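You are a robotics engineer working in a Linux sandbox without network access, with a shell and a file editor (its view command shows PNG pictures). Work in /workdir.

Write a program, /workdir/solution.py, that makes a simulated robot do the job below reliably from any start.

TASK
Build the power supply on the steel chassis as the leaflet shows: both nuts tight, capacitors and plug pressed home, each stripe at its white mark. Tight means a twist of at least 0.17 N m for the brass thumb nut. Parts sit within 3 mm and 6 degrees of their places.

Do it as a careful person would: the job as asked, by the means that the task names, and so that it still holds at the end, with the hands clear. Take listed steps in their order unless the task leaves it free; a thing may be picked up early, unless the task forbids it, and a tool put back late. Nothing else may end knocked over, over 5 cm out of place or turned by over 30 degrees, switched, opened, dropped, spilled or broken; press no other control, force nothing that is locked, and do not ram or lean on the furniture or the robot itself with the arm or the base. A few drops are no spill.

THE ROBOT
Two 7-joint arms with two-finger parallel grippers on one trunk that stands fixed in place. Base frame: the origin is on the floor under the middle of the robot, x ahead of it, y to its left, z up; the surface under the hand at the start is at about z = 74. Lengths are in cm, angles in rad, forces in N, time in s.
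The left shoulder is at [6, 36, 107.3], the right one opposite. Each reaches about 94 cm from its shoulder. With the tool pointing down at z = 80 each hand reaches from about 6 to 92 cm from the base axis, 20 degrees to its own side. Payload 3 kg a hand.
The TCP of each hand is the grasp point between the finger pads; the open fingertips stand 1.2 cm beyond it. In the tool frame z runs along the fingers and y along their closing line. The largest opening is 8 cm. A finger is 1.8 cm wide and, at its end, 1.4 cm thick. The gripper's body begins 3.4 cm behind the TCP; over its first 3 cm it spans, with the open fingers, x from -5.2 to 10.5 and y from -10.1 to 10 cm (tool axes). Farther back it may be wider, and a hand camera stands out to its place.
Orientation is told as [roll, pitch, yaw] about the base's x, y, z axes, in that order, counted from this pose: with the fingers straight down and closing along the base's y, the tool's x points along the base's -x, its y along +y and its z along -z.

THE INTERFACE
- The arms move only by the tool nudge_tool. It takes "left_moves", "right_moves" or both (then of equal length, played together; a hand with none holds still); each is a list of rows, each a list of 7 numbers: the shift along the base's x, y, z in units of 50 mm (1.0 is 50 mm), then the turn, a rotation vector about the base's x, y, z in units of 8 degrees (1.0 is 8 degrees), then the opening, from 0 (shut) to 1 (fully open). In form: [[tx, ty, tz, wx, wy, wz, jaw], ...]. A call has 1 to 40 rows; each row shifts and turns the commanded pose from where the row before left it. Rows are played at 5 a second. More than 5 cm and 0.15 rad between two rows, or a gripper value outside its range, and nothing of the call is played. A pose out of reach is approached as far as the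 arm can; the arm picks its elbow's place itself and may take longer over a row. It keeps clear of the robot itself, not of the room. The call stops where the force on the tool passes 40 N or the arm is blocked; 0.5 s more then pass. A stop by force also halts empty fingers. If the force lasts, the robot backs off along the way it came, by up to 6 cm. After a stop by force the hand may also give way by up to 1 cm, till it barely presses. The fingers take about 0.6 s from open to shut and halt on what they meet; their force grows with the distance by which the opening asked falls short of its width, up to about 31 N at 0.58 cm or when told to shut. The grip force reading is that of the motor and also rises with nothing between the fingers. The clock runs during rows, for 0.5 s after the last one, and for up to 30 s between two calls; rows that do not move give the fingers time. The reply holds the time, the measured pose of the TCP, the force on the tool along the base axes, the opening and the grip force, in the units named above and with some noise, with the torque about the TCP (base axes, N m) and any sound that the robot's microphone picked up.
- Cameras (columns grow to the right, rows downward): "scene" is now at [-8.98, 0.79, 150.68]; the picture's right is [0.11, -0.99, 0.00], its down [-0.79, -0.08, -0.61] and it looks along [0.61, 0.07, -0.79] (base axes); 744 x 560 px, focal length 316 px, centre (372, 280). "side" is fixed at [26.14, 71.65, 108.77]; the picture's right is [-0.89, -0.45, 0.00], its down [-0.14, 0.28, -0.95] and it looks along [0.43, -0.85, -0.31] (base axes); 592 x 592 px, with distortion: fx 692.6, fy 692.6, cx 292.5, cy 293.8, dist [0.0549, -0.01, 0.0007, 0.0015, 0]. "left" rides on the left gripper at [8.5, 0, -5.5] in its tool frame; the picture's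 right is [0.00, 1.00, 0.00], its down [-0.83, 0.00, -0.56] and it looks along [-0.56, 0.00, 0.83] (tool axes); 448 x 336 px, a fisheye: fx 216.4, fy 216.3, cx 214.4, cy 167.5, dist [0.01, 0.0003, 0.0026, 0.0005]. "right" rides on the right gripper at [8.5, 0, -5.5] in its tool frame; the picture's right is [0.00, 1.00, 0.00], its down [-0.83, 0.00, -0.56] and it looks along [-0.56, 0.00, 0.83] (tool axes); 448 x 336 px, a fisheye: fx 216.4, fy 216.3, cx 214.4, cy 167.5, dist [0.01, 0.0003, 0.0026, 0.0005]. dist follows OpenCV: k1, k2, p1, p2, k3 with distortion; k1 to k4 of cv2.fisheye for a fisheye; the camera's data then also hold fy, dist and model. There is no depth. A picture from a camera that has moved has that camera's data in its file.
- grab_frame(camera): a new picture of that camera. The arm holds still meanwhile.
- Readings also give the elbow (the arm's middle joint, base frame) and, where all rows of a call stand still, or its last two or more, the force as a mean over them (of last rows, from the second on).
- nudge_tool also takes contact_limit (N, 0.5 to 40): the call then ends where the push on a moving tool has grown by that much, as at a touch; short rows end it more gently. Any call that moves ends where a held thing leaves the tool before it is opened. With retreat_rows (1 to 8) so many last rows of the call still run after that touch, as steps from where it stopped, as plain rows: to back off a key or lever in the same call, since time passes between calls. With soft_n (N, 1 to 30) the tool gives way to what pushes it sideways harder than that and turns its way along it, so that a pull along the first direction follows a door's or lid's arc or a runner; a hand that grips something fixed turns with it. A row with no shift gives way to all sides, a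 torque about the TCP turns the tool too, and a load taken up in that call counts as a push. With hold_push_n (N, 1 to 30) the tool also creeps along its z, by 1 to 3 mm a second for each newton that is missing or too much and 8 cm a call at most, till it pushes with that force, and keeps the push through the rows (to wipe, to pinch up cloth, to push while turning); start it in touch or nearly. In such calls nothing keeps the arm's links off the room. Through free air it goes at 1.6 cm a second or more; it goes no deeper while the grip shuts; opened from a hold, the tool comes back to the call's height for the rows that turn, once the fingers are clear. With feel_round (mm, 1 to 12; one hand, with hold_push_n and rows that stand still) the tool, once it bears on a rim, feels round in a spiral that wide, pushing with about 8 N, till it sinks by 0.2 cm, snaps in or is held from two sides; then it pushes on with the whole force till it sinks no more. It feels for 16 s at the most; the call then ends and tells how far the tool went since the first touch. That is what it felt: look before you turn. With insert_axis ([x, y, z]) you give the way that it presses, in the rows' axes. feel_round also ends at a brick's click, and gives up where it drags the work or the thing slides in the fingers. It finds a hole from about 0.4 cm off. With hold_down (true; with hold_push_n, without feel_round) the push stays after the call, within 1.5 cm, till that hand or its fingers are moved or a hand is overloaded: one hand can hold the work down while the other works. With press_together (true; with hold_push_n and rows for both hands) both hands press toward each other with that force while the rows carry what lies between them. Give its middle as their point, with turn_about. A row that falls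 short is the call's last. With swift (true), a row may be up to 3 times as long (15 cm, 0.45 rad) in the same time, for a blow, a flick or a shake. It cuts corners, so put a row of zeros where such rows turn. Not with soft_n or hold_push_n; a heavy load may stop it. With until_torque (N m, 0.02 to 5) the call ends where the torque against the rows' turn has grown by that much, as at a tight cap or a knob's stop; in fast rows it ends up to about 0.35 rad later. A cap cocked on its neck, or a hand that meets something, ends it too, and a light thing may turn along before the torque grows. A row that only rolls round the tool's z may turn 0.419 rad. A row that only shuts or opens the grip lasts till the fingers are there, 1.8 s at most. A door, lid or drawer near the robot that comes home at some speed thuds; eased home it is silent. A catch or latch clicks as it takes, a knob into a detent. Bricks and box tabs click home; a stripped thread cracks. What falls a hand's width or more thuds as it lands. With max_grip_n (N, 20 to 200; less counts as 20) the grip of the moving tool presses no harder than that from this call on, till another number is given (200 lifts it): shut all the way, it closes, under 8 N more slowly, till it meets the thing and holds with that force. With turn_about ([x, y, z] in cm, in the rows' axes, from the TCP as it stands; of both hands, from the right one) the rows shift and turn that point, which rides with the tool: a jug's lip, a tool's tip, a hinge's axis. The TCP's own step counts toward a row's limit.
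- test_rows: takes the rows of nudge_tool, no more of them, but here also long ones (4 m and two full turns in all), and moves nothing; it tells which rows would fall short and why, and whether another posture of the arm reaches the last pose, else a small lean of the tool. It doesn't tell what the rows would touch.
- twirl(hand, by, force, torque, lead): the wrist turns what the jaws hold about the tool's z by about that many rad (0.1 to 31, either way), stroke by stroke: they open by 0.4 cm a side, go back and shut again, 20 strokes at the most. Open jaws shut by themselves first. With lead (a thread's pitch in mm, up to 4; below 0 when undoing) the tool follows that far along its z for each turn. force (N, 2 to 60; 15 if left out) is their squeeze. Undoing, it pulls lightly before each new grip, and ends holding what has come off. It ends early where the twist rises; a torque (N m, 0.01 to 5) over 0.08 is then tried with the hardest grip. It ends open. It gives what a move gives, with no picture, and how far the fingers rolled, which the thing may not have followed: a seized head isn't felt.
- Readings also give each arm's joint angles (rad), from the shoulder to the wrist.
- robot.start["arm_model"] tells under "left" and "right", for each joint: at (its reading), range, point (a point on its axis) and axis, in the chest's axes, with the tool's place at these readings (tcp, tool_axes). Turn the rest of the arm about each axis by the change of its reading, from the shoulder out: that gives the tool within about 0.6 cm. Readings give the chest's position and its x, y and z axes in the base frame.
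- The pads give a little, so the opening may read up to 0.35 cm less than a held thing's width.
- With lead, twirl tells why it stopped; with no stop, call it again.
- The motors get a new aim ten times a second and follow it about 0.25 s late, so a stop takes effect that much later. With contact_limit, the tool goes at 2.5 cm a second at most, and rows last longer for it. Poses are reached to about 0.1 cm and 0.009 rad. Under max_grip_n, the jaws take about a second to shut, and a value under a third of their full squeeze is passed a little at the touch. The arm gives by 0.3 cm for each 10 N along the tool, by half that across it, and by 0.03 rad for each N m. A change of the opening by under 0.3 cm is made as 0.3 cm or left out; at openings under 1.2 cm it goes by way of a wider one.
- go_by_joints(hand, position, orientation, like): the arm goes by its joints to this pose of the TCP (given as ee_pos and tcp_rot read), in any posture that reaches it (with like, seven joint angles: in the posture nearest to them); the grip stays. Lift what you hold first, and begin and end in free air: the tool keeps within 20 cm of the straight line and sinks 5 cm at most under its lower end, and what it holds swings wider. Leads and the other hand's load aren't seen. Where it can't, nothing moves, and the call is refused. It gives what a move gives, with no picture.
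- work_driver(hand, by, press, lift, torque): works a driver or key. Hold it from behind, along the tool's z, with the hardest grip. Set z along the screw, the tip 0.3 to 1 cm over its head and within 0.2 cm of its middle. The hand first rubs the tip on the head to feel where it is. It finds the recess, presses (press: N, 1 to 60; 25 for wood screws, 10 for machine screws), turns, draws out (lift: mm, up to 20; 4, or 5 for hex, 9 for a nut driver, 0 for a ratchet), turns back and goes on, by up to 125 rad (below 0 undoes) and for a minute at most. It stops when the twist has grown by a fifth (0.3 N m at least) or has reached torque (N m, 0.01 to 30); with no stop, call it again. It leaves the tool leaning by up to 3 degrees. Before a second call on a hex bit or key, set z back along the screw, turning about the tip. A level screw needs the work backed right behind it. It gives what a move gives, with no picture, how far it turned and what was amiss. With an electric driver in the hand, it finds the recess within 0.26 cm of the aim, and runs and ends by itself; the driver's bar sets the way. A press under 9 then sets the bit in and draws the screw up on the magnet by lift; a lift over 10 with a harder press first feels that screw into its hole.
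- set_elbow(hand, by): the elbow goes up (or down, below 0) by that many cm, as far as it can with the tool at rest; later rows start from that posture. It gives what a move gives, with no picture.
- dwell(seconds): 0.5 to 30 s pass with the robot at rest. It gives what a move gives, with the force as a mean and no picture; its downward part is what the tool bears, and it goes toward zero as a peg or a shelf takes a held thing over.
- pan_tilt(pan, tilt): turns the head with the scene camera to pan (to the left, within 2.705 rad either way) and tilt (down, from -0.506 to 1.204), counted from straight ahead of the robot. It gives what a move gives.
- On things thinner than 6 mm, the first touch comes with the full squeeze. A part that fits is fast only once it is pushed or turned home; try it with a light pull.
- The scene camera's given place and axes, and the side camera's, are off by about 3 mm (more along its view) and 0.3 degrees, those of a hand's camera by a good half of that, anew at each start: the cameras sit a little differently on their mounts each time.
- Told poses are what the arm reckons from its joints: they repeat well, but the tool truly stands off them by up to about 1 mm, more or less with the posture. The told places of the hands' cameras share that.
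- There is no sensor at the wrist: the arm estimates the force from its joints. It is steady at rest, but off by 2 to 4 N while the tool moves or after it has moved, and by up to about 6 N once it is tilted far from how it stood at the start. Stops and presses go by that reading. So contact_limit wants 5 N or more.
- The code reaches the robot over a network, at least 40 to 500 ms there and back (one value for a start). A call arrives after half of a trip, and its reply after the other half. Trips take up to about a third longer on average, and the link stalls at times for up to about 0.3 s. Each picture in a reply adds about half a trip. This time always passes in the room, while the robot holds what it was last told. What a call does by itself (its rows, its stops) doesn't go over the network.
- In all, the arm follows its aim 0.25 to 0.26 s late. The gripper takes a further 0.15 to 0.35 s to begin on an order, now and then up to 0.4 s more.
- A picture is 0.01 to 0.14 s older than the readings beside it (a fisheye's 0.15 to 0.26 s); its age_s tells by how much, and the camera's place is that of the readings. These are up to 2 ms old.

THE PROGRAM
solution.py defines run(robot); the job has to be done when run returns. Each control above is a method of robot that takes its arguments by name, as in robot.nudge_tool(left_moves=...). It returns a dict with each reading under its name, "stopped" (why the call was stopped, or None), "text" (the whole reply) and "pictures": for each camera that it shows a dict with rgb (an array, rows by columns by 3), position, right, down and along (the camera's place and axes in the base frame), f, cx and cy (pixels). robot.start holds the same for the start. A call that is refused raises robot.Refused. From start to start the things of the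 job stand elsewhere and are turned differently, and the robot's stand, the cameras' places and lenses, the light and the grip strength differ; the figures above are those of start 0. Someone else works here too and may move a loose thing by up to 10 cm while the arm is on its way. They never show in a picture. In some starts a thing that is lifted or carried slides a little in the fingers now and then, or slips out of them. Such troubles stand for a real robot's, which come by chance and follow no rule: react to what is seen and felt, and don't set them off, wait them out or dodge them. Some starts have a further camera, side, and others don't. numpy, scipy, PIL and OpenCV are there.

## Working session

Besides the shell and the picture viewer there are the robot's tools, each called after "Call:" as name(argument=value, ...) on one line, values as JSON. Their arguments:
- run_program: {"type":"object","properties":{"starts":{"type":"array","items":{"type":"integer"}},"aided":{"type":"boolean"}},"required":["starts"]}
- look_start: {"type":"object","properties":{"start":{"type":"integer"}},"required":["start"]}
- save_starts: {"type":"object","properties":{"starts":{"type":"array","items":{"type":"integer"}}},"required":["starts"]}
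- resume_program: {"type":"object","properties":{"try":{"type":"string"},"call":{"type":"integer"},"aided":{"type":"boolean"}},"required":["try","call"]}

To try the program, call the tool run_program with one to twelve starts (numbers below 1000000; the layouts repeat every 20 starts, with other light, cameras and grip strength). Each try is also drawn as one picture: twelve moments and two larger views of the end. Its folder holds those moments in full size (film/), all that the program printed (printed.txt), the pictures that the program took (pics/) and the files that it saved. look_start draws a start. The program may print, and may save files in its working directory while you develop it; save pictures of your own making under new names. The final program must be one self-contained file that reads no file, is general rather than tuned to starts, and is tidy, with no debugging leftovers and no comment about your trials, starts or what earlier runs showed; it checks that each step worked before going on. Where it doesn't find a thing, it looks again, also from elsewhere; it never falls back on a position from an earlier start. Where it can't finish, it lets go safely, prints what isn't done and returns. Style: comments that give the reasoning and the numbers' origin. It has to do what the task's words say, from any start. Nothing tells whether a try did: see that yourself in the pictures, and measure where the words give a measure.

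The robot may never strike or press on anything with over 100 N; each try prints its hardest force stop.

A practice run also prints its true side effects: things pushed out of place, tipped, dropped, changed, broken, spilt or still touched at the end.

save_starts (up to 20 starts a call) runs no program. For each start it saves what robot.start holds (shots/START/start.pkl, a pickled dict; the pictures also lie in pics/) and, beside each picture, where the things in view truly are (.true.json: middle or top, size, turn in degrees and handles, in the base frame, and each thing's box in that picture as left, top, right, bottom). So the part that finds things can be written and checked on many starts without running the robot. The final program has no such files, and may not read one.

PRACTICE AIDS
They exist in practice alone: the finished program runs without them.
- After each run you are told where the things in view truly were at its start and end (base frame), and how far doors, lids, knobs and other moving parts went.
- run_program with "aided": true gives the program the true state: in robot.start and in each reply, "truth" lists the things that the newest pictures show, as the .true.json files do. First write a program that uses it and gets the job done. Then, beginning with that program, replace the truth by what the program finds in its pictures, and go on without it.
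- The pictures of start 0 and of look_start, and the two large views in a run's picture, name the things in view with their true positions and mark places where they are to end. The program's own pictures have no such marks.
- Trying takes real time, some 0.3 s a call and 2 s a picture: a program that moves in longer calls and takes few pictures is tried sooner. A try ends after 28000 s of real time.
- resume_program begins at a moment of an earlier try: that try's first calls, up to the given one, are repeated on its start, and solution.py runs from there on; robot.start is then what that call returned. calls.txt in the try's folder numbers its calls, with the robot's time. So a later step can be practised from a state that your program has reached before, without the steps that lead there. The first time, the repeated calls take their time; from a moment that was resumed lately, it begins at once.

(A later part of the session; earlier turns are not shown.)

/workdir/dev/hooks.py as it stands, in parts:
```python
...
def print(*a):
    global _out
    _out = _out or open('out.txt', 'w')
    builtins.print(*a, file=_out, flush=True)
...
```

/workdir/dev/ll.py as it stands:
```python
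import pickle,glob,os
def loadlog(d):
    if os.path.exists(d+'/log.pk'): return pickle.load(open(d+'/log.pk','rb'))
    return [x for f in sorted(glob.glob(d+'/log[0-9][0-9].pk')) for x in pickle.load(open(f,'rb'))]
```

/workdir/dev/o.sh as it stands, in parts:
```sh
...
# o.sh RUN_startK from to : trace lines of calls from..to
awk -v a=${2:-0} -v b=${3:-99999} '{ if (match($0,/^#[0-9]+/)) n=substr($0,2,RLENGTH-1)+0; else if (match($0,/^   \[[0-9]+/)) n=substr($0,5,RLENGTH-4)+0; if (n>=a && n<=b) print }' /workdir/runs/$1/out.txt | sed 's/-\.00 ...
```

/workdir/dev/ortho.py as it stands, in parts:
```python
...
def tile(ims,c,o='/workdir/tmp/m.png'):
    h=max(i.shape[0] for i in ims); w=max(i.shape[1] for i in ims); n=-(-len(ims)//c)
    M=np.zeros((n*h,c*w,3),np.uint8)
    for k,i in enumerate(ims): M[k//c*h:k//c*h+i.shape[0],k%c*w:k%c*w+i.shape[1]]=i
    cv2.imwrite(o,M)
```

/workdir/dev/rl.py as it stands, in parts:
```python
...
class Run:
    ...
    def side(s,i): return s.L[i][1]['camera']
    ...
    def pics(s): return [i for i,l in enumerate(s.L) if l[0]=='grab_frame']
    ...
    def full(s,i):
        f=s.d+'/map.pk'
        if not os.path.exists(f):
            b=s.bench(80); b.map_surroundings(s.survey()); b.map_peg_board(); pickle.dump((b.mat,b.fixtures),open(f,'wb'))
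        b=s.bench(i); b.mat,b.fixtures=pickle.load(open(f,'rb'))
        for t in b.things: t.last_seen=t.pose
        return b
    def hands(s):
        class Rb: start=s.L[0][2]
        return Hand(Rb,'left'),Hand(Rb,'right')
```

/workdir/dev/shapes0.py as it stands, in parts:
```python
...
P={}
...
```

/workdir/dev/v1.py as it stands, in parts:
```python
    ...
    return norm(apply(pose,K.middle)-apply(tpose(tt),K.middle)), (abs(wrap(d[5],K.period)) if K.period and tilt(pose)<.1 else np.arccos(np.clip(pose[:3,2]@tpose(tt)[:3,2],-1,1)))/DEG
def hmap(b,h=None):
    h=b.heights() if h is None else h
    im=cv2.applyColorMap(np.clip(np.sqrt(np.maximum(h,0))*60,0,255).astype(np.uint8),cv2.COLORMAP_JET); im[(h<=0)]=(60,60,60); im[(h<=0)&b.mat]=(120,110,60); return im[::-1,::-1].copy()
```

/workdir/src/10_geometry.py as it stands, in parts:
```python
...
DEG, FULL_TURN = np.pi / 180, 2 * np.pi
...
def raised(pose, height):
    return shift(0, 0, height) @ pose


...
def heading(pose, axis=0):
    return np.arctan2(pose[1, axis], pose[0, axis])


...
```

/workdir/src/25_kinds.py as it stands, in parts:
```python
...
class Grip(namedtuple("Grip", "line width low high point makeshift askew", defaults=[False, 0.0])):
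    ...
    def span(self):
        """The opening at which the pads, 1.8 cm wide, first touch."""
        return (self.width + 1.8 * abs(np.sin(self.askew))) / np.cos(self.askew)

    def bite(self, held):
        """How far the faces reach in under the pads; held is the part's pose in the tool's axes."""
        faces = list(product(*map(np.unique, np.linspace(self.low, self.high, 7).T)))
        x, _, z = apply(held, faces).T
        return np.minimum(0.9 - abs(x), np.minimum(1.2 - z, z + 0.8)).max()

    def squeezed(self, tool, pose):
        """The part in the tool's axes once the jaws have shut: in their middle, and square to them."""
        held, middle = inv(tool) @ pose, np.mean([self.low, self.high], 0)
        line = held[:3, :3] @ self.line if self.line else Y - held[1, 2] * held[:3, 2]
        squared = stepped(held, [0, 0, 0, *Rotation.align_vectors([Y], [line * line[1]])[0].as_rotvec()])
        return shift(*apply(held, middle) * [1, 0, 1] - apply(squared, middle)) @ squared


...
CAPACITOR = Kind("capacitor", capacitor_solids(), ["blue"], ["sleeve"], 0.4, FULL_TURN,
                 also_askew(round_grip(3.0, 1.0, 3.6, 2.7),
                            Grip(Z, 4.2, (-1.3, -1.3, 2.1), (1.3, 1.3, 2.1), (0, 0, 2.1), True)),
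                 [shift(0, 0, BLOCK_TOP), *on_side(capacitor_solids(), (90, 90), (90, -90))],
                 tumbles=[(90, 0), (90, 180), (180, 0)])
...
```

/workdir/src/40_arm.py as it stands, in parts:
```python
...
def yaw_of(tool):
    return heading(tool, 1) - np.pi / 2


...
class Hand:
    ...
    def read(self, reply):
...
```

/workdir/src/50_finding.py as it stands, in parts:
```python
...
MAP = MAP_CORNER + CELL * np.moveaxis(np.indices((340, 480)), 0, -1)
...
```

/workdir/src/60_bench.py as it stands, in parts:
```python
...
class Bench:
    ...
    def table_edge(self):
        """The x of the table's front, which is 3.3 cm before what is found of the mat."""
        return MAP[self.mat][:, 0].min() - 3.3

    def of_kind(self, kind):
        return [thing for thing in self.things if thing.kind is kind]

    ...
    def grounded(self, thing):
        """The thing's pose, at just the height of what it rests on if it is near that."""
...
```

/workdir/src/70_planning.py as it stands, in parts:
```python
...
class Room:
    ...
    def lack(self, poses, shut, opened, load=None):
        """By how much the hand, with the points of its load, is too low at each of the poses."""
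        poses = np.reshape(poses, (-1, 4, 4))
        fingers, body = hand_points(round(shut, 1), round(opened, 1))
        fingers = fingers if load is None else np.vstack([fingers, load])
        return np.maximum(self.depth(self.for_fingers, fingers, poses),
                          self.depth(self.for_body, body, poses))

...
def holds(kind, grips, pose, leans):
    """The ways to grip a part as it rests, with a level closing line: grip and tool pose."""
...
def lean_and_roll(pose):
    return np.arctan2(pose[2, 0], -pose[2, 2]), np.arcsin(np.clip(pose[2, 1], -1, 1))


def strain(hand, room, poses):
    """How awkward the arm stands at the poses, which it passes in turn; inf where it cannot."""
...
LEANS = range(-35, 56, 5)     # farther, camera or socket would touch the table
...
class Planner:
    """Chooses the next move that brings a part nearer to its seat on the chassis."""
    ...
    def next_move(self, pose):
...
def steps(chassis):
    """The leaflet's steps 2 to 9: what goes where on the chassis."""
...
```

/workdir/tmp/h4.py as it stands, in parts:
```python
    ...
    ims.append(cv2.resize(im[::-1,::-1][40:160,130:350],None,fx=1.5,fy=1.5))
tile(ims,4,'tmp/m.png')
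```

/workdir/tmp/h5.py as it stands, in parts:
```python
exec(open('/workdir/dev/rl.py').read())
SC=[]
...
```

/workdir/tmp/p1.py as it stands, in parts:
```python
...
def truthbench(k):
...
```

Call:
run_program(starts=[1217,1219,1214,1213], aided=true)

```text
start 1217: the program ran to its end; ended at 1982 s after 903 calls; force stops 0; side effects: none; picture: runs/031_start1217/film.png
truly, at the start (base frame, cm): steel chassis middle [47.3, -5.0, 77.1], turned -90.0 degrees; rubber disc middle [40.1, 22.5, 76.3], turned 75.0 degrees; rubber disc middle [46.8, 20.7, 76.3], turned 75.0 degrees; steel disc middle [53.6, 18.9, 76.3], turned 75.0 degrees; ring transformer middle [35.4, -2.4, 75.5], turned -104.0 degrees; finned heat sink middle [35.8, -12.3, 75.0], turned 72.0 degrees; square rectifier middle [29.3, 17.9, 74.9], turned 69.0 degrees; brass thumb nut middle [32.2, -19.0, 75.2], turned -14.0 degrees; brass thumb nut middle [37.9, -19.0, 75.2], turned -89.0 degrees; blue capacitor middle [53.8, -34.7, 75.5], turned -109.0 degrees; blue capacitor middle [46.2, -36.1, 75.5], turned -50.0 degrees; orange terminal plug middle [40.6, -33.7, 74.7], turned -125.0 degrees; capacitor block middle [49.3, -25.5, 74.7], turned -90.0 degrees; leaflet middle [71.9, 4.4, 87.3], turned -87.0 degrees; peg board middle [46.8, 20.7, 75.3], turned -105.0 degrees; blue banana plug middle [50.7, -45.6, 74.6], turned 90.0 degrees
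truly, at the end (base frame, cm): steel chassis middle [46.9, -4.8, 77.1], turned -89.0 degrees; rubber disc middle [46.8, 2.6, 79.0], turned 51.0 degrees; rubber disc middle [46.8, 2.7, 75.7], turned 61.0 degrees; steel disc middle [46.8, 2.6, 79.3], turned 61.0 degrees; ring transformer middle [46.7, 2.6, 77.4], turned -88.0 degrees; finned heat sink middle [46.9, -5.3, 76.6], turned 91.0 degrees; square rectifier middle [46.9, -5.3, 76.8], turned 1.0 degrees; brass thumb nut middle [46.7, 2.6, 80.7], turned -22.0 degrees; brass thumb nut middle [46.9, -5.4, 77.9], turned -109.0 degrees; blue capacitor middle [46.6, -12.8, 78.2], turned 91.0 degrees; blue capacitor middle [50.6, -12.7, 78.2], turned 91.0 degrees; orange terminal plug middle [42.8, -12.9, 77.0], turned 91.0 degrees; brown mailer front wall middle [33.0, 58.0, 74.1], turned to -0.0 degrees (shut 90.0, open 0.0); red banana lead middle [38.5, -60.2, 74.3]; brown mailer left front ear middle [33.1, 69.7, 74.1], turned to -0.0 degrees (shut 90.0, open 0.0); brown mailer middle [42.5, 58.0, 74.1], turned -90.0 degrees
truly, parts that move: brown mailer front wall turns from 90 (shut) to 0 (open) degrees: -0 at the start, -0 to -0 on the way, -0 at the end; brown mailer left front ear turns from 90 (shut) to 0 (open) degrees: -0 at the start, -0 to -0 on the way, -0 at the end; brown mailer right front ear turns from 90 (shut) to 0 (open) degrees: -0 at the start, -0 to -0 on the way, -0 at the end; brown mailer right inner wall turns from 90 (shut) to 0 (open) degrees: 0 at the start, 0 to 0 on the way, 0 at the end; brown mailer right wall top turns from 90 (shut) to 0 (open) degrees: 0 at the start, 0 to 0 on the way, 0 at the end; brown mailer right outer wall turns from 90 (shut) to 0 (open) degrees: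 -0 at the start, -0 to -0 on the way, -0 at the end; brown mailer right back ear turns from 90 (shut) to 0 (open) degrees: 0 at the start, 0 to 0 on the way, 0 at the end

start 1219: the program ran to its end; ended at 1910 s after 841 calls; force stops 0; side effects: none; picture: runs/031_start1219/film.png
truly, at the start (base frame, cm): steel chassis middle [51.9, 7.7, 77.1], turned 104.0 degrees; rubber disc middle [37.8, 26.0, 76.3], turned 92.0 degrees; rubber disc middle [44.8, 26.3, 76.3], turned 92.0 degrees; steel disc middle [51.8, 26.6, 76.3], turned 92.0 degrees; ring transformer middle [38.7, 36.0, 75.5], turned -125.0 degrees; finned heat sink middle [32.6, 13.9, 75.0], turned -54.0 degrees; square rectifier middle [34.8, -15.8, 74.9], turned 3.0 degrees; brass thumb nut middle [37.9, -6.5, 75.2], turned 104.0 degrees; brass thumb nut middle [31.7, -6.0, 75.2], turned -90.0 degrees; blue capacitor middle [65.6, -24.4, 75.5], turned 57.0 degrees; blue capacitor middle [57.8, -25.2, 75.5], turned 29.0 degrees; orange terminal plug middle [40.1, 2.1, 74.7], turned -13.0 degrees; peg board middle [44.8, 26.3, 75.3], turned -88.0 degrees; brown mailer right inner wall middle [42.5, 47.1, 74.1], turned to 0.0 degrees (shut 90.0, open 0.0); capacitor block middle [49.3, -15.5, 74.7], turned -90.0 degrees; brown mailer right wall top middle [42.5, 51.0, 74.1], turned to 0.0 degrees (shut 90.0, open 0.0)
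truly, at the end (base frame, cm): steel chassis middle [51.3, 8.2, 77.1], turned 104.0 degrees; rubber disc middle [53.1, 1.0, 79.0], turned 77.0 degrees; rubber disc middle [53.2, 1.0, 75.7], turned 57.0 degrees; steel disc middle [53.1, 1.0, 79.3], turned 62.0 degrees; ring transformer middle [53.1, 1.1, 77.4], turned -171.0 degrees; finned heat sink middle [51.2, 8.7, 76.6], turned -76.0 degrees; square rectifier middle [51.2, 8.7, 76.8], turned 14.0 degrees; brass thumb nut middle [51.1, 8.8, 77.9], turned 95.0 degrees; brass thumb nut middle [53.1, 1.0, 80.7], turned -104.0 degrees; blue capacitor middle [67.7, -25.6, 75.5], turned -32.0 degrees; blue capacitor middle [45.9, 15.1, 78.2], turned -76.0 degrees; orange terminal plug middle [43.6, -15.5, 75.9], turned 90.0 degrees; brown mailer right front ear middle [33.1, 56.4, 74.1], turned to -0.0 degrees (shut 90.0, open 0.0); brown mailer front wall middle [33.0, 68.0, 74.1], turned to -0.0 degrees (shut 90.0, open 0.0); red banana lead middle [38.5, -50.2, 74.3]; brown mailer right outer wall middle [42.5, 55.0, 74.1], turned to -0.0 degrees (shut 90.0, open 0.0)
truly, parts that move: brown mailer right inner wall turns from 90 (shut) to 0 (open) degrees: 0 at the start, 0 to 0 on the way, 0 at the end; brown mailer right wall top turns from 90 (shut) to 0 (open) degrees: 0 at the start, 0 to 0 on the way, 0 at the end; brown mailer right front ear turns from 90 (shut) to 0 (open) degrees: -0 at the start, -0 to -0 on the way, -0 at the end; brown mailer front wall turns from 90 (shut) to 0 (open) degrees: -0 at the start, -0 to -0 on the way, -0 at the end; brown mailer right outer wall turns from 90 (shut) to 0 (open) degrees: -0 at the start, -0 to -0 on the way, -0 at the end

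start 1214: the program ran to its end; ended at 2015 s after 865 calls; force stops 0; side effects: none; picture: runs/031_start1214/film.png
truly, at the start (base frame, cm): steel chassis middle [59.3, -7.3, 77.1], turned -1.0 degrees; rubber disc middle [59.6, 19.6, 76.3], turned 115.0 degrees; rubber disc middle [65.9, 22.6, 76.3], turned 115.0 degrees; steel disc middle [72.3, 25.5, 76.3], turned 115.0 degrees; ring transformer middle [48.2, 7.3, 75.5], turned 115.0 degrees; finned heat sink middle [42.0, -28.6, 75.0], turned -109.0 degrees; square rectifier middle [42.9, -2.9, 74.9], turned -115.0 degrees; brass thumb nut middle [41.8, -18.7, 75.2], turned 40.0 degrees; brass thumb nut middle [48.1, -22.1, 75.2], turned -167.0 degrees; blue capacitor middle [65.8, -29.6, 75.5], turned -92.0 degrees; blue capacitor middle [49.3, -30.9, 75.5], turned 115.0 degrees; orange terminal plug middle [54.8, -20.7, 75.9], turned 100.0 degrees; peg board middle [65.9, 22.6, 75.3], turned -65.0 degrees; capacitor block middle [60.5, -19.7, 74.7], turned -80.0 degrees; blue banana plug middle [60.7, -40.6, 74.6], turned 90.0 degrees; leaflet middle [84.1, -11.5, 87.3], turned -93.0 degrees
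truly, at the end (base frame, cm): steel chassis middle [59.2, -7.5, 77.1], turned -1.0 degrees; rubber disc middle [51.8, -7.3, 75.7], turned 128.0 degrees; rubber disc middle [51.8, -7.4, 79.0], turned 54.0 degrees; steel disc middle [51.8, -7.3, 79.3], turned 83.0 degrees; ring transformer middle [51.8, -7.3, 77.4], turned 113.0 degrees; finned heat sink middle [59.8, -7.5, 76.6], turned 179.0 degrees; square rectifier middle [59.8, -7.5, 76.8], turned -91.0 degrees; brass thumb nut middle [51.8, -7.3, 80.7], turned -62.0 degrees; brass thumb nut middle [59.8, -7.5, 77.9], turned 160.0 degrees; blue capacitor middle [67.2, -4.1, 78.2], turned 179.0 degrees; blue capacitor middle [67.2, -8.1, 78.2], turned 179.0 degrees; orange terminal plug middle [67.1, -11.9, 77.0], turned 179.0 degrees; brown mailer front wall middle [43.0, 63.0, 74.1], turned to -0.0 degrees (shut 90.0, open 0.0); brown mailer right front ear middle [43.1, 51.4, 74.1], turned to -0.0 degrees (shut 90.0, open 0.0); red banana lead middle [48.5, -55.2, 74.3]; brown mailer left front ear middle [43.1, 74.6, 74.1], turned to -0.0 degrees (shut 90.0, open 0.0)
truly, parts that move: brown mailer front wall turns from 90 (shut) to 0 (open) degrees: -0 at the start, -0 to -0 on the way, -0 at the end; brown mailer right front ear turns from 90 (shut) to 0 (open) degrees: -0 at the start, -0 to -0 on the way, -0 at the end; brown mailer left front ear turns from 90 (shut) to 0 (open) degrees: -0 at the start, -0 to -0 on the way, -0 at the end; brown mailer right inner wall turns from 90 (shut) to 0 (open) degrees: 0 at the start, 0 to 0 on the way, 0 at the end; brown mailer right wall top turns from 90 (shut) to 0 (open) degrees: 0 at the start, 0 to 0 on the way, 0 at the end; brown mailer right outer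 wall turns from 90 (shut) to 0 (open) degrees: -0 at the start, -0 to -0 on the way, -0 at the end; brown mailer right back ear turns from 90 (shut) to 0 (open) degrees: 0 at the start, 0 to 0 on the way, 0 at the end; brown mailer right lid wing turns from 90 (shut) to 0 (open) degrees: 0 at the start, 0 to 0 on the way, 0 at the end

start 1213: the program ran to its end; ended at 1871 s after 899 calls; force stops 1, the hardest at 40 N; side effects: none; picture: runs/031_start1213/film.png
truly, at the start (base frame, cm): steel chassis middle [56.4, -2.2, 77.1], turned -172.0 degrees; rubber disc middle [37.1, 26.3, 76.3], turned 77.0 degrees; rubber disc middle [43.9, 24.7, 76.3], turned 77.0 degrees; steel disc middle [50.7, 23.1, 76.3], turned 77.0 degrees; ring transformer middle [45.4, 11.0, 75.5], turned -167.0 degrees; finned heat sink middle [37.1, -0.6, 75.0], turned -101.0 degrees; square rectifier middle [37.4, -9.4, 74.9], turned -119.0 degrees; brass thumb nut middle [44.2, -15.2, 75.2], turned -149.0 degrees; brass thumb nut middle [38.5, -18.1, 75.2], turned -112.0 degrees; blue capacitor middle [62.9, -16.1, 77.2], turned 97.0 degrees; blue capacitor middle [61.2, -27.9, 75.5], turned 171.0 degrees; orange terminal plug middle [48.2, -28.3, 74.7], turned -68.0 degrees; capacitor block middle [56.9, -16.8, 74.7], turned -83.0 degrees; blue banana plug middle [55.7, -40.6, 74.6], turned 90.0 degrees; blue banana plug middle [55.7, -45.8, 74.6], turned 90.0 degrees; blue banana lead middle [43.5, -43.2, 74.3]
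truly, at the end (base frame, cm): steel chassis middle [56.1, -2.2, 77.1], turned -173.0 degrees; rubber disc middle [63.4, -1.3, 79.0], turned 39.0 degrees; rubber disc middle [63.4, -1.4, 75.7], turned 69.0 degrees; steel disc middle [63.4, -1.3, 79.3], turned 54.0 degrees; ring transformer middle [63.4, -1.4, 77.4], turned -159.0 degrees; finned heat sink middle [55.5, -2.3, 76.6], turned -173.0 degrees; square rectifier middle [55.5, -2.3, 76.8], turned -173.0 degrees; brass thumb nut middle [55.5, -2.3, 77.9], turned -173.0 degrees; brass thumb nut middle [63.4, -1.3, 80.7], turned -110.0 degrees; blue capacitor middle [48.0, -2.7, 78.2], turned 7.0 degrees; blue capacitor middle [48.6, -6.7, 78.2], turned 7.0 degrees; orange terminal plug middle [47.6, 1.0, 77.0], turned 7.0 degrees; brown mailer front wall middle [38.0, 63.0, 74.1], turned to -0.0 degrees (shut 90.0, open 0.0); brown mailer right front ear middle [38.1, 51.4, 74.1], turned to -0.0 degrees (shut 90.0, open 0.0); red banana lead middle [43.5, -55.2, 74.3]; brown mailer left front ear middle [38.1, 74.7, 74.1], turned to -0.0 degrees (shut 90.0, open 0.0)
truly, parts that move: brown mailer front wall turns from 90 (shut) to 0 (open) degrees: -0 at the start, -0 to -0 on the way, -0 at the end; brown mailer right front ear turns from 90 (shut) to 0 (open) degrees: -0 at the start, -0 to -0 on the way, -0 at the end; brown mailer left front ear turns from 90 (shut) to 0 (open) degrees: -0 at the start, -0 to -0 on the way, -0 at the end; brown mailer right inner wall turns from 90 (shut) to 0 (open) degrees: 0 at the start, 0 to 0 on the way, 0 at the end; brown mailer right wall top turns from 90 (shut) to 0 (open) degrees: 0 at the start, 0 to 0 on the way, 0 at the end; brown mailer right back ear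 turns from 90 (shut) to 0 (open) degrees: 0 at the start, 0 to 0 on the way, 0 at the end; brown mailer right outer wall turns from 90 (shut) to 0 (open) degrees: -0 at the start, -0 to -0 on the way, -0 at the end
```

```bash
cd /workdir && cp old/solution_v1.py solution.py; for s in 1219 1217 1214 1213; do echo "=== $s"; grep -E "SHOVE|Setback|Not fitted|move =====  *(capac|plug)|search capac|force on the tool passed|leant" runs/031_start$s/out.txt | sed 's/-\.00/0/g' | cut -c1-170; done; cat dev/rl.py; cat tmp/p6.py
```

```text
=== 1219
#75 search capacitor [57.69 -25.25 1.51] err[-.11 -.05 .01] y29 t90 tilt 90 [1.15 1.07 .20]
#75 search capacitor [65.36 -24.52 1.60] err[-.24 -.12 .10] y57 t90 tilt 90 [1.07 .20]
#467 move ===== plug right lay grip 2 gap 0.80 bite 0.48 cost 4.55 [39.99 1.71 2.04 2.93 0 .00] [35.25 -1.45 2.04 -.22 0 .00]
#504 move ===== plug left stand grip 0 gap 0.80 bite 0.61 cost 7.63 [35.33 -.75 1.97 -1.79 -.61 .00] [42.17 -15.50 2.95 -3.14 .96 0]
#549 move ===== capacitor right lay grip 1 gap 0.80 bite 0.84 cost 4.16 [57.44 -25.40 2.88 -1.06 0 .00] [35.26 -1.48 2.88 3.12 0 0]
#587 move ===== capacitor right stand grip 0 gap 0.80 bite 0.59 cost 5.12 [35.55 -2.13 1.97 1.55 -.61 .00] [49.22 -14.95 4.10 1.79 .96 .00]
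Setback: the capacitor has moved.
#601 move ===== capacitor right stand grip 0 gap 0.80 bite 0.59 cost 5.42 [35.54 -.94 1.97 1.55 .96 .00] [49.48 -15.92 4.11 2.13 -.61 0]
#639 move ===== capacitor right press grip 0 gap 0.80 bite 0.80 cost 2.60 [49.19 -15.57 4.10 1.72 0 .00] [45.77 15.09 5.10 1.04 .00 .00]
#694 SHOVE capaci [65.36 -24.52 1.49] err[-.24 -.12 -.01] y57 t90 [59.30 -26.41 1.34] [62.19 -25.63 1.34]
Setback: there is no room to grip the capacitor.
#714 search capacitor [67.64 -25.65 1.53] err[-.06 -.05 .03] y-32 t90 tilt 90 [1.32]
Setback: there is no room to grip the capacitor.
#732 search capacitor [67.65 -25.65 1.57] err[-.05 -.05 .07] y-32 t90 tilt 90 [1.24]
Setback: there is no room to grip the capacitor.
#752 search capacitor [67.68 -25.67 1.48] err[-.02 -.07 -.02] y-32 t90 tilt 90 [1.25]
Setback: there is no room to grip the capacitor.
#772 search capacitor [67.65 -25.65 1.60] err[-.05 -.05 .10] y-32 t90 tilt 90 [1.24]
Setback: there is no room to grip the capacitor.
#792 search capacitor [67.67 -25.66 1.51] err[-.03 -.06 .01] y-32 t90 tilt 90 [1.29]
Setback: there is no room to grip the capacitor.
#812 search capacitor [67.67 -25.67 1.51] err[-.03 -.07 .01] y-32 t90 tilt 90 [1.27]
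Setback: there is no room to grip the capacitor.
#831 search capacitor [67.65 -25.64 1.55] err[-.05 -.04 .05] y-32 t90 tilt 90 [1.30]
Setback: there is no room to grip the capacitor.
Not fitted: capacitor, plug
=== 1217
#92 search capacitor [46.23 -36.17 1.34] err[.03 -.07 -.16] y-50 t90 tilt 90 [1.18 .95 .28]
#92 search capacitor [54.05 -34.18 1.39] err[.25 .52 -.11] y-109 t90 tilt 90 [.94 .27]
#484 move ===== plug left stand grip 0 gap 0.80 bite 0.60 cost 9.26 [39.76 -33.16 1.97 -.61 -.61 .00] [42.22 -25.52 2.96 -3.14 .96 .00]
#528 move ===== capacitor right lay grip 0 gap 0.80 bite 0.81 cost 3.69 [45.64 -35.50 1.49 -.87 .17 .00] [31.69 -18.38 1.49 .18 .17 .00]
#563 move ===== capacitor left stand grip 0 gap 0.80 bite 0.64 cost 6.90 [31.52 -18.80 1.97 -2.95 .96 .00] [49.32 -25.01 4.40 -1.66 -.61 0]
#605 move ===== capacitor right lay grip 0 gap 0.80 bite 0.90 cost 3.19 [53.76 -35.02 1.58 1.25 .35 .00] [31.55 -18.44 1.58 .21 .35 .00]
Setback: the capacitor has moved.
#620 move ===== capacitor right lay grip 0 gap 0.80 bite 0.81 cost 3.82 [54.10 -33.91 1.49 1.23 -.17 .00] [31.54 -18.07 1.49 2.80 -.17 .00]
#654 move ===== capacitor right stand grip 0 gap 0.80 bite 0.60 cost 5.31 [31.64 -17.76 1.97 2.77 .96 .00] [55.34 -26.01 4.08 1.63 -.61 0]
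#695 move ===== capacitor right press grip 0 gap 0.80 bite 0.80 cost 1.94 [49.29 -25.50 4.10 1.01 0 .00] [50.67 -12.59 5.10 1.29 .00 .00]
#762 move ===== capacitor right press grip 0 gap 0.80 bite 0.80 cost 2.29 [55.35 -25.61 4.10 -.27 0 .00] [46.71 -12.78 5.10 2.62 .00 .00]
#828 move ===== plug right press grip 0 gap 0.80 bite 0.90 cost 2.44 [43.49 -25.54 2.75 0 0 .00] [42.91 -12.86 3.75 .02 .01 .00]
=== 1214
#86 search capacitor [49.34 -30.97 1.40] err[.04 -.07 -.10] y115 t90 tilt 90 [1.19 .97 .20]
#86 search capacitor [65.84 -29.55 1.37] err[.04 .05 -.13] y-92 t90 tilt 90 [.97 .20]
Setback: the thumb nut slipped out.
#463 search capacitor [49.32 -30.97 1.42] err[.02 -.07 -.08] y115 t90 tilt 90 [1.22]
#553 move ===== capacitor right lay grip 0 gap 0.80 bite 0.80 cost 2.70 [49.71 -31.77 1.49 2.01 0 .00] [45.89 10.25 1.49 .44 0 0]
#583 move ===== capacitor right stand grip 0 gap 0.80 bite 0.59 cost 5.87 [45.97 10.02 1.97 3.58 .96 .00] [60.38 -20.17 4.09 1.35 -.61 0]
#618 move ===== capacitor right lay grip 0 gap 0.80 bite 0.74 cost 3.90 [65.82 -28.66 1.87 1.59 .35 .00] [45.73 10.93 1.87 2.63 .35 .00]
Setback: the capacitor has moved.
#633 move ===== capacitor right lay grip 7 gap 0.80 bite 0.87 cost 4.83 [65.88 -29.37 2.86 -.29 -.17 .00] [46.73 10.35 2.86 1.02 -.17 0]
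#665 move ===== capacitor right stand grip 0 gap 0.80 bite 0.58 cost 5.90 [45.54 10.34 1.97 2.75 .96 .00] [66.49 -19.20 4.50 1.67 -.61 .00]
#703 move ===== capacitor right press grip 0 gap 0.80 bite 0.80 cost 3.26 [66.50 -18.74 4.10 2.32 0 .00] [67.27 -4.02 5.10 .82 0 .00]
#755 move ===== capacitor right press grip 0 gap 0.80 bite 0.80 cost 2.87 [60.56 -19.68 4.10 2.00 0 .00] [67.24 -8.00 5.10 .82 0 .00]
#808 move ===== plug right press grip 0 gap 0.80 bite 0.90 cost 2.67 [54.76 -20.69 2.74 .17 0 .00] [67.19 -11.84 3.74 1.56 .00 .00]
=== 1213
#81 search capacitor [62.80 -16.13 3.17] err[-.10 -.03 -.03] y97 tilt 0 [1.44 1.28 .17]
#81 search capacitor [61.15 -27.97 1.48] err[-.05 -.07 -.02] y171 t90 tilt 90 [1.28 .17]
   [109 nudge_tool t=211.2] the force on the tool passed its limit at 40 N (the readings are from after the stop) | the left tool went since the first touch: [-0.14, 0.0,
#472 move ===== plug right lay grip 0 gap 0.80 bite 0.83 cost 3.66 [47.63 -28.59 1.34 .38 0 .00] [37.96 -26.15 1.34 -.67 0 .00]
#502 move ===== plug left stand grip 0 gap 0.80 bite 0.48 cost 9.80 [37.54 -25.82 1.97 -3.81 .96 .00] [49.85 -17.65 2.97 .12 -.61 0]
Setback: the plug is not where it was.
#535 move ===== plug right lay grip 2 gap 0.80 bite 0.49 cost 4.28 [47.39 -22.89 2.04 1.09 .17 .00] [37.02 -18.25 2.04 1.09 .17 0]
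#564 move ===== plug left stand grip 0 gap 0.80 bite 0.49 cost 9.50 [36.37 -17.83 1.97 -3.61 .96 .00] [49.83 -17.63 2.98 .12 -.62 .00]
#605 move ===== capacitor right lay grip 1 gap 0.80 bite 0.85 cost 4.33 [61.44 -27.99 2.89 1.42 .35 .00] [38.48 -26.48 2.89 1.42 .35 0]
#638 move ===== capacitor right stand grip 0 gap 0.80 bite 0.59 cost 6.77 [37.91 -26.11 1.97 3.00 .96 .00] [56.84 -17.31 4.10 1.46 -.61 0]
Setback: the arm fell short.
#693 search capacitor [38.23 -26.21 1.46] err[.03 -.11 -.04] y82 t90 tilt 90 [1.16]
#699 move ===== capacitor right stand grip 0 gap 0.80 bite 0.58 cost 6.11 [39.11 -26.33 1.97 2.99 -.61 .00] [56.57 -16.39 4.12 2.14 .96 0]
#733 move ===== capacitor right press grip 0 gap 0.80 bite 0.80 cost 2.24 [56.84 -16.78 4.10 2.31 0 .00] [48.68 -6.61 5.10 .48 .01 .00]
#787 move ===== capacitor right press grip 0 gap 0.80 bite 0.80 cost 2.49 [62.82 -16.13 4.10 2.54 0 .00] [48.00 -2.76 5.10 .98 .00 .00]
#845 move ===== plug right press grip 0 gap 0.80 bite 0.85 cost 3.40 [51.10 -17.49 3.50 3.25 0 .00] [47.55 .99 4.50 1.70 0 .00]
# offline: views from a run's log
exec(open('/workdir/dev/v1.py').read())
import re
exec(open('/workdir/dev/ll.py').read())
class Run:
    def __init__(s,d):
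        s.L=loadlog(d); s.d=d
        st=s.L[0][2]; s.mount={}; s.table={'left':74,'right':74}
        for side in ('left','right'):
            s.mount[side]=inv(s.tool(st,side,0))@told_camera(st['pictures'][side])
        if os.path.exists(d+'/cal.pk'):
            for side,(m,t) in pickle.load(open(d+'/cal.pk','rb')).items(): s.mount[side]=m; s.table[side]=t
    def tool(s,r,side,table): return raised(shift(*r[side+'_ee_pos']),-table)@turn(*r[side+'_tcp_rot'])@DOWN
    def reading(s,i):
        while 'left_ee_pos' not in s.L[i][2]: i-=1
        return s.L[i][2]
    def side(s,i): return s.L[i][1]['camera']
    def view(s,i):
        side=s.side(i); r=s.reading(i-1)
        return View(s.L[i][2]['pictures'][side],side,s.tool(r,side,s.table[side]),s.mount[side],r[side+'_width'])
    def truth(s,i,name):
        while not any(t['name']==name for t in s.L[i][2].get('truth',[]) or []): i-=1
        return [tpose(t) for t in s.L[i][2]['truth'] if t['name']==name]
    def pics(s): return [i for i,l in enumerate(s.L) if l[0]=='grab_frame']
    def bench(s,i):
        b=Bench(); T=[]
        for l in s.L[:i+1]:
            new=l[2].get('truth') or []
            for name in {t['name'] for t in new}:
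                n=[t for t in new if t['name']==name]; old=[t for t in T if t['name']==name]; cnt=2 if name in('rubber disc','brass thumb nut','blue capacitor') else 1
                old=sorted(old,key=lambda o:-min(norm(np.subtract(o['centre'],t['centre'])) for t in n))[:cnt-len(n)]
                T=[t for t in T if t['name']!=name]+n+old
        for name,K in KN.items():
            for th,t in zip(b.of_kind(K),[t for t in T if t['name']==name]): th.pose=tpose(t)
        return b
    def survey(s):
        n=int(re.search(r'#(\d+) search',open(s.d+'/out.txt').read())[1]); return [s.view(i) for i in s.pics() if i<=n]
    def full(s,i):
        f=s.d+'/map.pk'
        if not os.path.exists(f):
            b=s.bench(80); b.map_surroundings(s.survey()); b.map_peg_board(); pickle.dump((b.mat,b.fixtures),open(f,'wb'))
        b=s.bench(i); b.mat,b.fixtures=pickle.load(open(f,'rb'))
        for t in b.things: t.last_seen=t.pose
        return b
    def hands(s):
        class Rb: start=s.L[0][2]
        return Hand(Rb,'left'),Hand(Rb,'right')
# planner with a part fallen somewhere on its way
s=open('/workdir/tmp/p1.py').read(); exec(s[:s.index("def simulate")])
rng=np.random.default_rng(int(sys.argv[1])); ims=[]; only=sys.argv[2]
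def fall(b,part,seat):
    h=b.heights(but=part); K=part.kind
    R=[r for r in K.rests if tilt(r)>1]+K.tumbles+([] if len(K.pins) else [np.eye(4)])
    for _ in range(400):
        u=rng.uniform(0,1); m=part.pose[:2,3]*u+(1-u)*(b.chassis.pose@seat.pose)[:2,3]+rng.normal(0,2.5,2); k=rng.integers(len(R))
        p=shift(*m,0)@turn(z=rng.uniform(0,7))@R[k]
        c=cells(apply(p,cloud(K.solids,.3)))
        if np.ptp(h[c])<=0.05 and p[0,3]>MAP[b.mat][:,0].min()-2: return raised(p,h[c].max()),k
    return None,0
def solve(b,hands,part,seat):
    o=''
    for i in range(8):
        pl=Planner(b,hands,part,seat).next_move(part.pose)
        if not pl:
            t0=time.time(); m=Planner(b,hands,part,seat).shove(part.pose)
            if not m: return o+'FAIL'
            d=m.place[:3,3]-m.pick[:3,3]; d*=1-0.5/norm(d); print('shove',part.kind.name,round(tilt(part.pose)/DEG),part.pose[:3,3].round(1),m.pick[:3,3].round(1),d.round(1),round(time.time()-t0,1))
            part.pose=shift(*d)@part.pose; h=b.heights(but=part); P=apply(part.pose,cloud(part.kind.solids,.3)); part.pose=raised(part.pose,(h[cells(P)]-P[:,2]).max()); o+='S'; continue
        part.pose=pl[0].goal; o+=pl[1].way[0]
        if pl[1] is seat or pl[1].way=='stand': return o
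    return o+'LOOP'
from collections import Counter
C=Counter()
for k in map(int,sys.argv[3:]):
    b,hands,foot,T=truthbench(k); S=steps(b.chassis)
    for kind,seat in S:
        part=[t for t in b.of_kind(kind) if t.seat is None][0]; p0=part.pose
        for n in range(2*(only=='all')+5*(kind.name[:3] in only)):
            part.pose=p0; p,r=fall(b,part,seat)
            if p is None: continue
            part.pose=p; o=solve(b,hands,part,seat); C[kind.name[:3]+str(round(tilt(p)/DEG))+':'+o]+=1
            if o[-4:] in('FAIL','LOOP'):
                im=hmap(b); i,j=cells(part.pose[:3,3]); i,j=339-int(i),479-int(j); cv2.circle(im,(j,i),18,(255,255,255),1); im=cv2.resize(np.pad(im,((60,60),(60,60),(0,0)))[i:i+120,j:j+120],None,fx=1.6,fy=1.6); cv2.putText(im,f'{k}{kind.name[:3]}{round(tilt(p)/DEG)}/{r} {o}',(2,12),0,.45,(255,255,255)); ims.append(im)
        part.seat=seat.pose; part.pose=b.chassis.pose@seat.pose
print(' '.join(f'{k}={v}' for k,v in sorted(C.items())))
if ims: tile(ims[:21],7,f'tmp/m{sys.argv[1]}.png')
```

```bash
cd /workdir && sed -n '/def hmap/,/^def [a-z]*(/p' tmp/p1.py dev/v1.py | head -30; cat > tmp/q1.py <<'E'
exec(open('/workdir/dev/rl.py').read())
s=open('/workdir/tmp/p1.py').read(); exec(s[s.index("def hmap"):s.index("def simulate")]) if 'def hmap' in s else None
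ims=[]
for d,i in (('031_start1219',690),('028_start79',460)):
    R=Run('runs/'+d); b=R.full(i); print(d,b.table_edge(), MAP[b.fixtures>11][MAP[b.fixtures>11][:,1]<-20].min(0),MAP[b.fixtures>11][MAP[b.fixtures>11][:,1]<-20].max(0))
    ims.append(hmap(b))
cv2.imwrite('tmp/m.png',np.hstack(ims))
R=Run('runs/031_start1219'); P=[i for i in R.pics() if 694<i<=714]; print(P)
cv2.imwrite('tmp/m2.png',np.hstack([R.L[i][2]['pictures'][R.side(i)]['rgb'][...,::-1] for i in [R.pics()[0]]+P[:2]]))
E
python3 tmp/q1.py
```

```text
def hmap(b,h=None):
    h=b.heights() if h is None else h
    im=cv2.applyColorMap(np.clip(np.sqrt(np.maximum(h,0))*60,0,255).astype(np.uint8),cv2.COLORMAP_JET); im[(h<=0)]=(60,60,60); im[(h<=0)&b.mat]=(120,110,60); return im[::-1,::-1].copy()
031_start1219 24.95 [ 56.75 -60.  ] [ 99.75 -33.5 ]
028_start79 24.95 [ 56.75 -60.  ] [ 99.75 -33.5 ]
[706, 709, 714]
```

View /workdir/tmp/m.png

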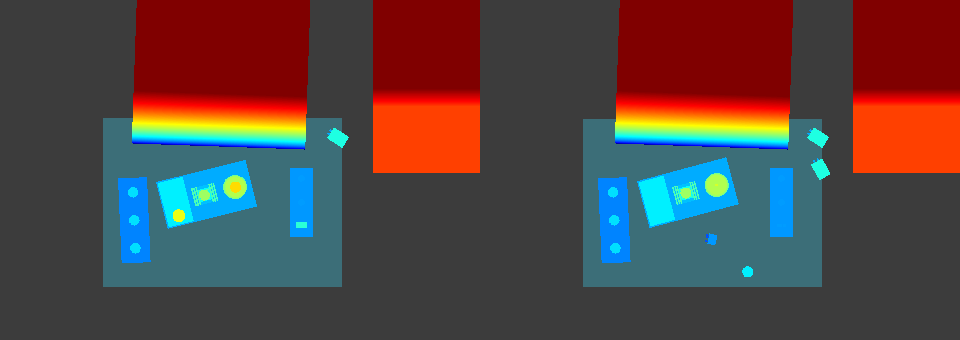

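View /workdir/tmp/m2.png

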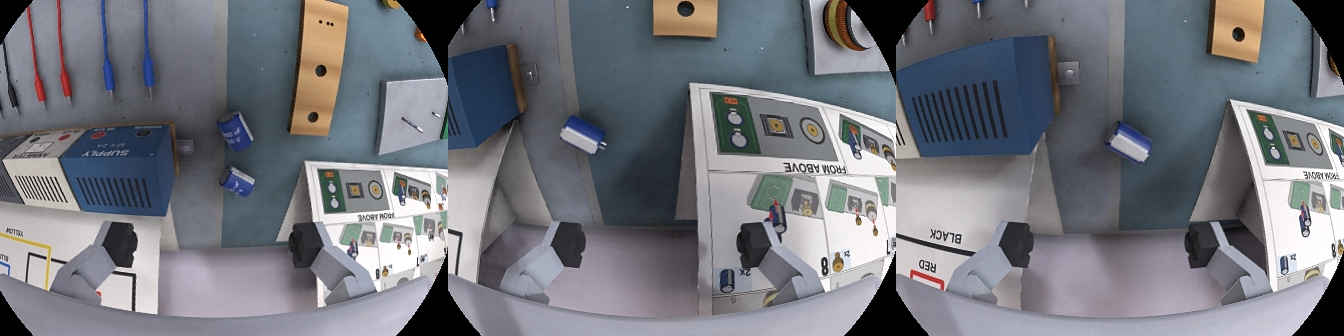

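```bash
cd /workdir && sed -n '/def finger_solids/,$p' src/20_shapes.py; cat > tmp/q2.py <<'E'
exec(open('/workdir/dev/rl.py').read())
import time
for d,i in (('031_start1219',690),('031_start1219',800),('028_start79',460)):
    R=Run('runs/'+d); b=R.full(i); hands=R.hands()
    for h in hands: h.chain.wall=b.table_edge()+60
    part=max(b.of_kind(CAPACITOR),key=lambda t:t.pose[0,3]); seat=steps(b.chassis)[9][1]
    part.pose=b.grounded(part)
    print(d,part.pose[:3,3],heading(part.pose,2)/DEG,hands[1].chain.points[0], hands[1].chain.rest)
    P=Planner(b,hands,part,seat); t=time.time(); pl=P.next_move(part.pose); print(' plan',pl and (pl[0].grip,pl[0].pick[:3,3],yaw_of(pl[0].pick),lean_and_roll(pl[0].pick)),time.time()-t)
    ok=[]
    for grip,pick in holds(CAPACITOR,CAPACITOR.grips,part.pose,LEANS):
        lift=max(P.room.lack(pick,grip.width,grip.span()+0.7)[0],0); pk=raised(pick,lift); bite=grip.bite(grip.squeezed(pk,part.pose))
        if bite>0.2: print('  ',CAPACITOR.grips.index(grip),round(yaw_of(pick)/DEG),round(lean_and_roll(pick)[0]/DEG),round(lift,2),round(bite,2),[round(strain(h,P.room,[raised(pk,5),pk]),1) for h in hands])
E
python3 tmp/q2.py
```

```text
def finger_solids(opening):
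    """In the tool's axes; a finger thickens toward its root."""
    solids = []
    for side in (-1, 1):
        face = side * opening / 2
        solids += [box("pad", 0.92, (face - side * 0.05, face + side * 1.5), (-0.8, 1.22)),
                   box("neck", 1.05, (face + side * 0.2, face + side * 2.2), (-0.6, -1.8)),
                   box("root", 1.1, (face + side * 0.2, face + side * 2.8), (-1.5, -3.4))]
    return solids


def palm_solids():
    return [box("palm", 2.3, 10.15, (-3.35, -6))]


def body_solids():
    """All of the hand behind the fingers, and the last link of the wrist with its handle."""
    return [*palm_solids(), box("palm", 3.2, 10.15, (-6, -11)),
            box("socket", (-5.25, -2.3), 2, (-4.5, -9)), rod("wrist", 6, (-11, -29)),
            box("handle", (-9.3, -4), 2.4, (-12, -14.5)),
            box("camera", (2.3, 8), 4.5, (-3.5, -6)), box("camera", (8, 9.2), 4.5, (-4.5, -6)),
            box("camera", (3.2, 10.5), 4.5, (-6, -9))]
031_start1219 [ 66.58 -22.89   1.49] -122.99999999999999 [  5.984 -35.988  33.29 ] [ 0.151 -0.216  0.122  2.269  0.029  1.088  0.256]
 plan None 18.857016801834106
031_start1219 [ 69.226 -26.554   1.49 ] 148.0 [  5.984 -35.988  33.29 ] [ 0.151 -0.216  0.122  2.269  0.029  1.088  0.256]
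 plan None 18.26046657562256
028_start79 [ 66.58 -22.89   1.49] -122.99999999999999 [  5.994 -35.998  33.3  ] [ 0.317 -0.202  0.11   2.265  0.025  1.077  0.414]
 plan None 11.637281656265259
```

```bash
cd /workdir && sed -n '1,/def simulate/p' tmp/p1.py | cut -c1-220; cat tmp/pall.sh; cat > tmp/q3.py <<'E'
s=open('/workdir/tmp/p1.py').read(); exec(s[:s.index("def simulate")])
ims=[]
for k in range(20):
    b,hands,foot,T=truthbench(k); im=hmap(b)[60:330,60:460].copy(); cv2.putText(im,str(k),(2,22),0,.8,(255,255,255),2); ims.append(cv2.resize(im,None,fx=.75,fy=.75,interpolation=cv2.INTER_AREA))
tile(ims,5,'tmp/m.png')
E
python3 tmp/q3.py
```

```text
exec(open('/workdir/dev/v1.py').read())
class R: pass
def truthbench(k):
    s=pickle.load(open(f'shots/{k}/start.pkl','rb')); r=R(); r.start=s; T={}
    for f in glob.glob(f'shots/{k}/pics/*.true.json'):
        for t in json.load(open(f))['things']: T[t['name'],tuple(t['centre'])]=t
    b=Bench()
    for t in T.values():
        if t['name'] in KN: [x for x in b.lost() if x.kind is KN[t['name']]][0].pose=tpose(t)
    b.map_peg_board()
    # mat, leaflet, supply from the scene picture
    p=s['pictures']['scene']; P=np.dstack([MAP,np.full(MAP.shape[:2],74.)])-p['position']; c=P@np.array([p['right'],p['down'],p['along']]).T
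    im=cv2.remap(blurred(p['rgb'].astype(np.float32),.5),(p['cx']+p['f']*c[...,0]/c[...,2]).astype(np.float32),(p['cy']+p['f']*c[...,1]/c[...,2]).astype(np.float32),1)+1
    w=np.median(im[cells(apply(b.chassis.pose,[[-11,y,0] for y in np.arange(-3,3,.3)]))],0); im/=w; sm=blurred(im,1.5); rg=sm[...,0]/sm[...,1]; bg=sm[...,2]/sm[...,1]
    maps={'mat':(rg<.92)&(rg>.72)&(bg>.92)&(bg<1.2),'blue':(bg>1.2)&(rg<.9),'light':np.log(im[...,1])*1.5,'grey':(abs(rg-1)<.1)}
    globals()['from_above']=lambda v,c,z: maps[c].astype(np.float32)
    fx=b.fixtures; foot=b.map_surroundings([]); b.fixtures=np.maximum(b.fixtures,fx)
    hands=[Hand(r,'left'),Hand(r,'right')]
    for h in hands: h.parked=True; h.chain.wall=b.table_edge()+60
    return b,hands,foot,T
def simulate(b,hands):
python3 tmp/p1.py a 0 1 2 3 4 5 6 7 8 9 > tmp/pa.txt 2>&1 & python3 tmp/p1.py b 10 11 12 13 14 15 16 17 18 19 > tmp/pb.txt 2>&1; wait; cat tmp/pa.txt tmp/pb.txt | sed 's/rub:[LR]b0..n* //g; s/ste:[LR]b0..n* //; s/, /,/g; s/\[55,-35\]/+/g; s/\[-35,55\]/-/g'
```

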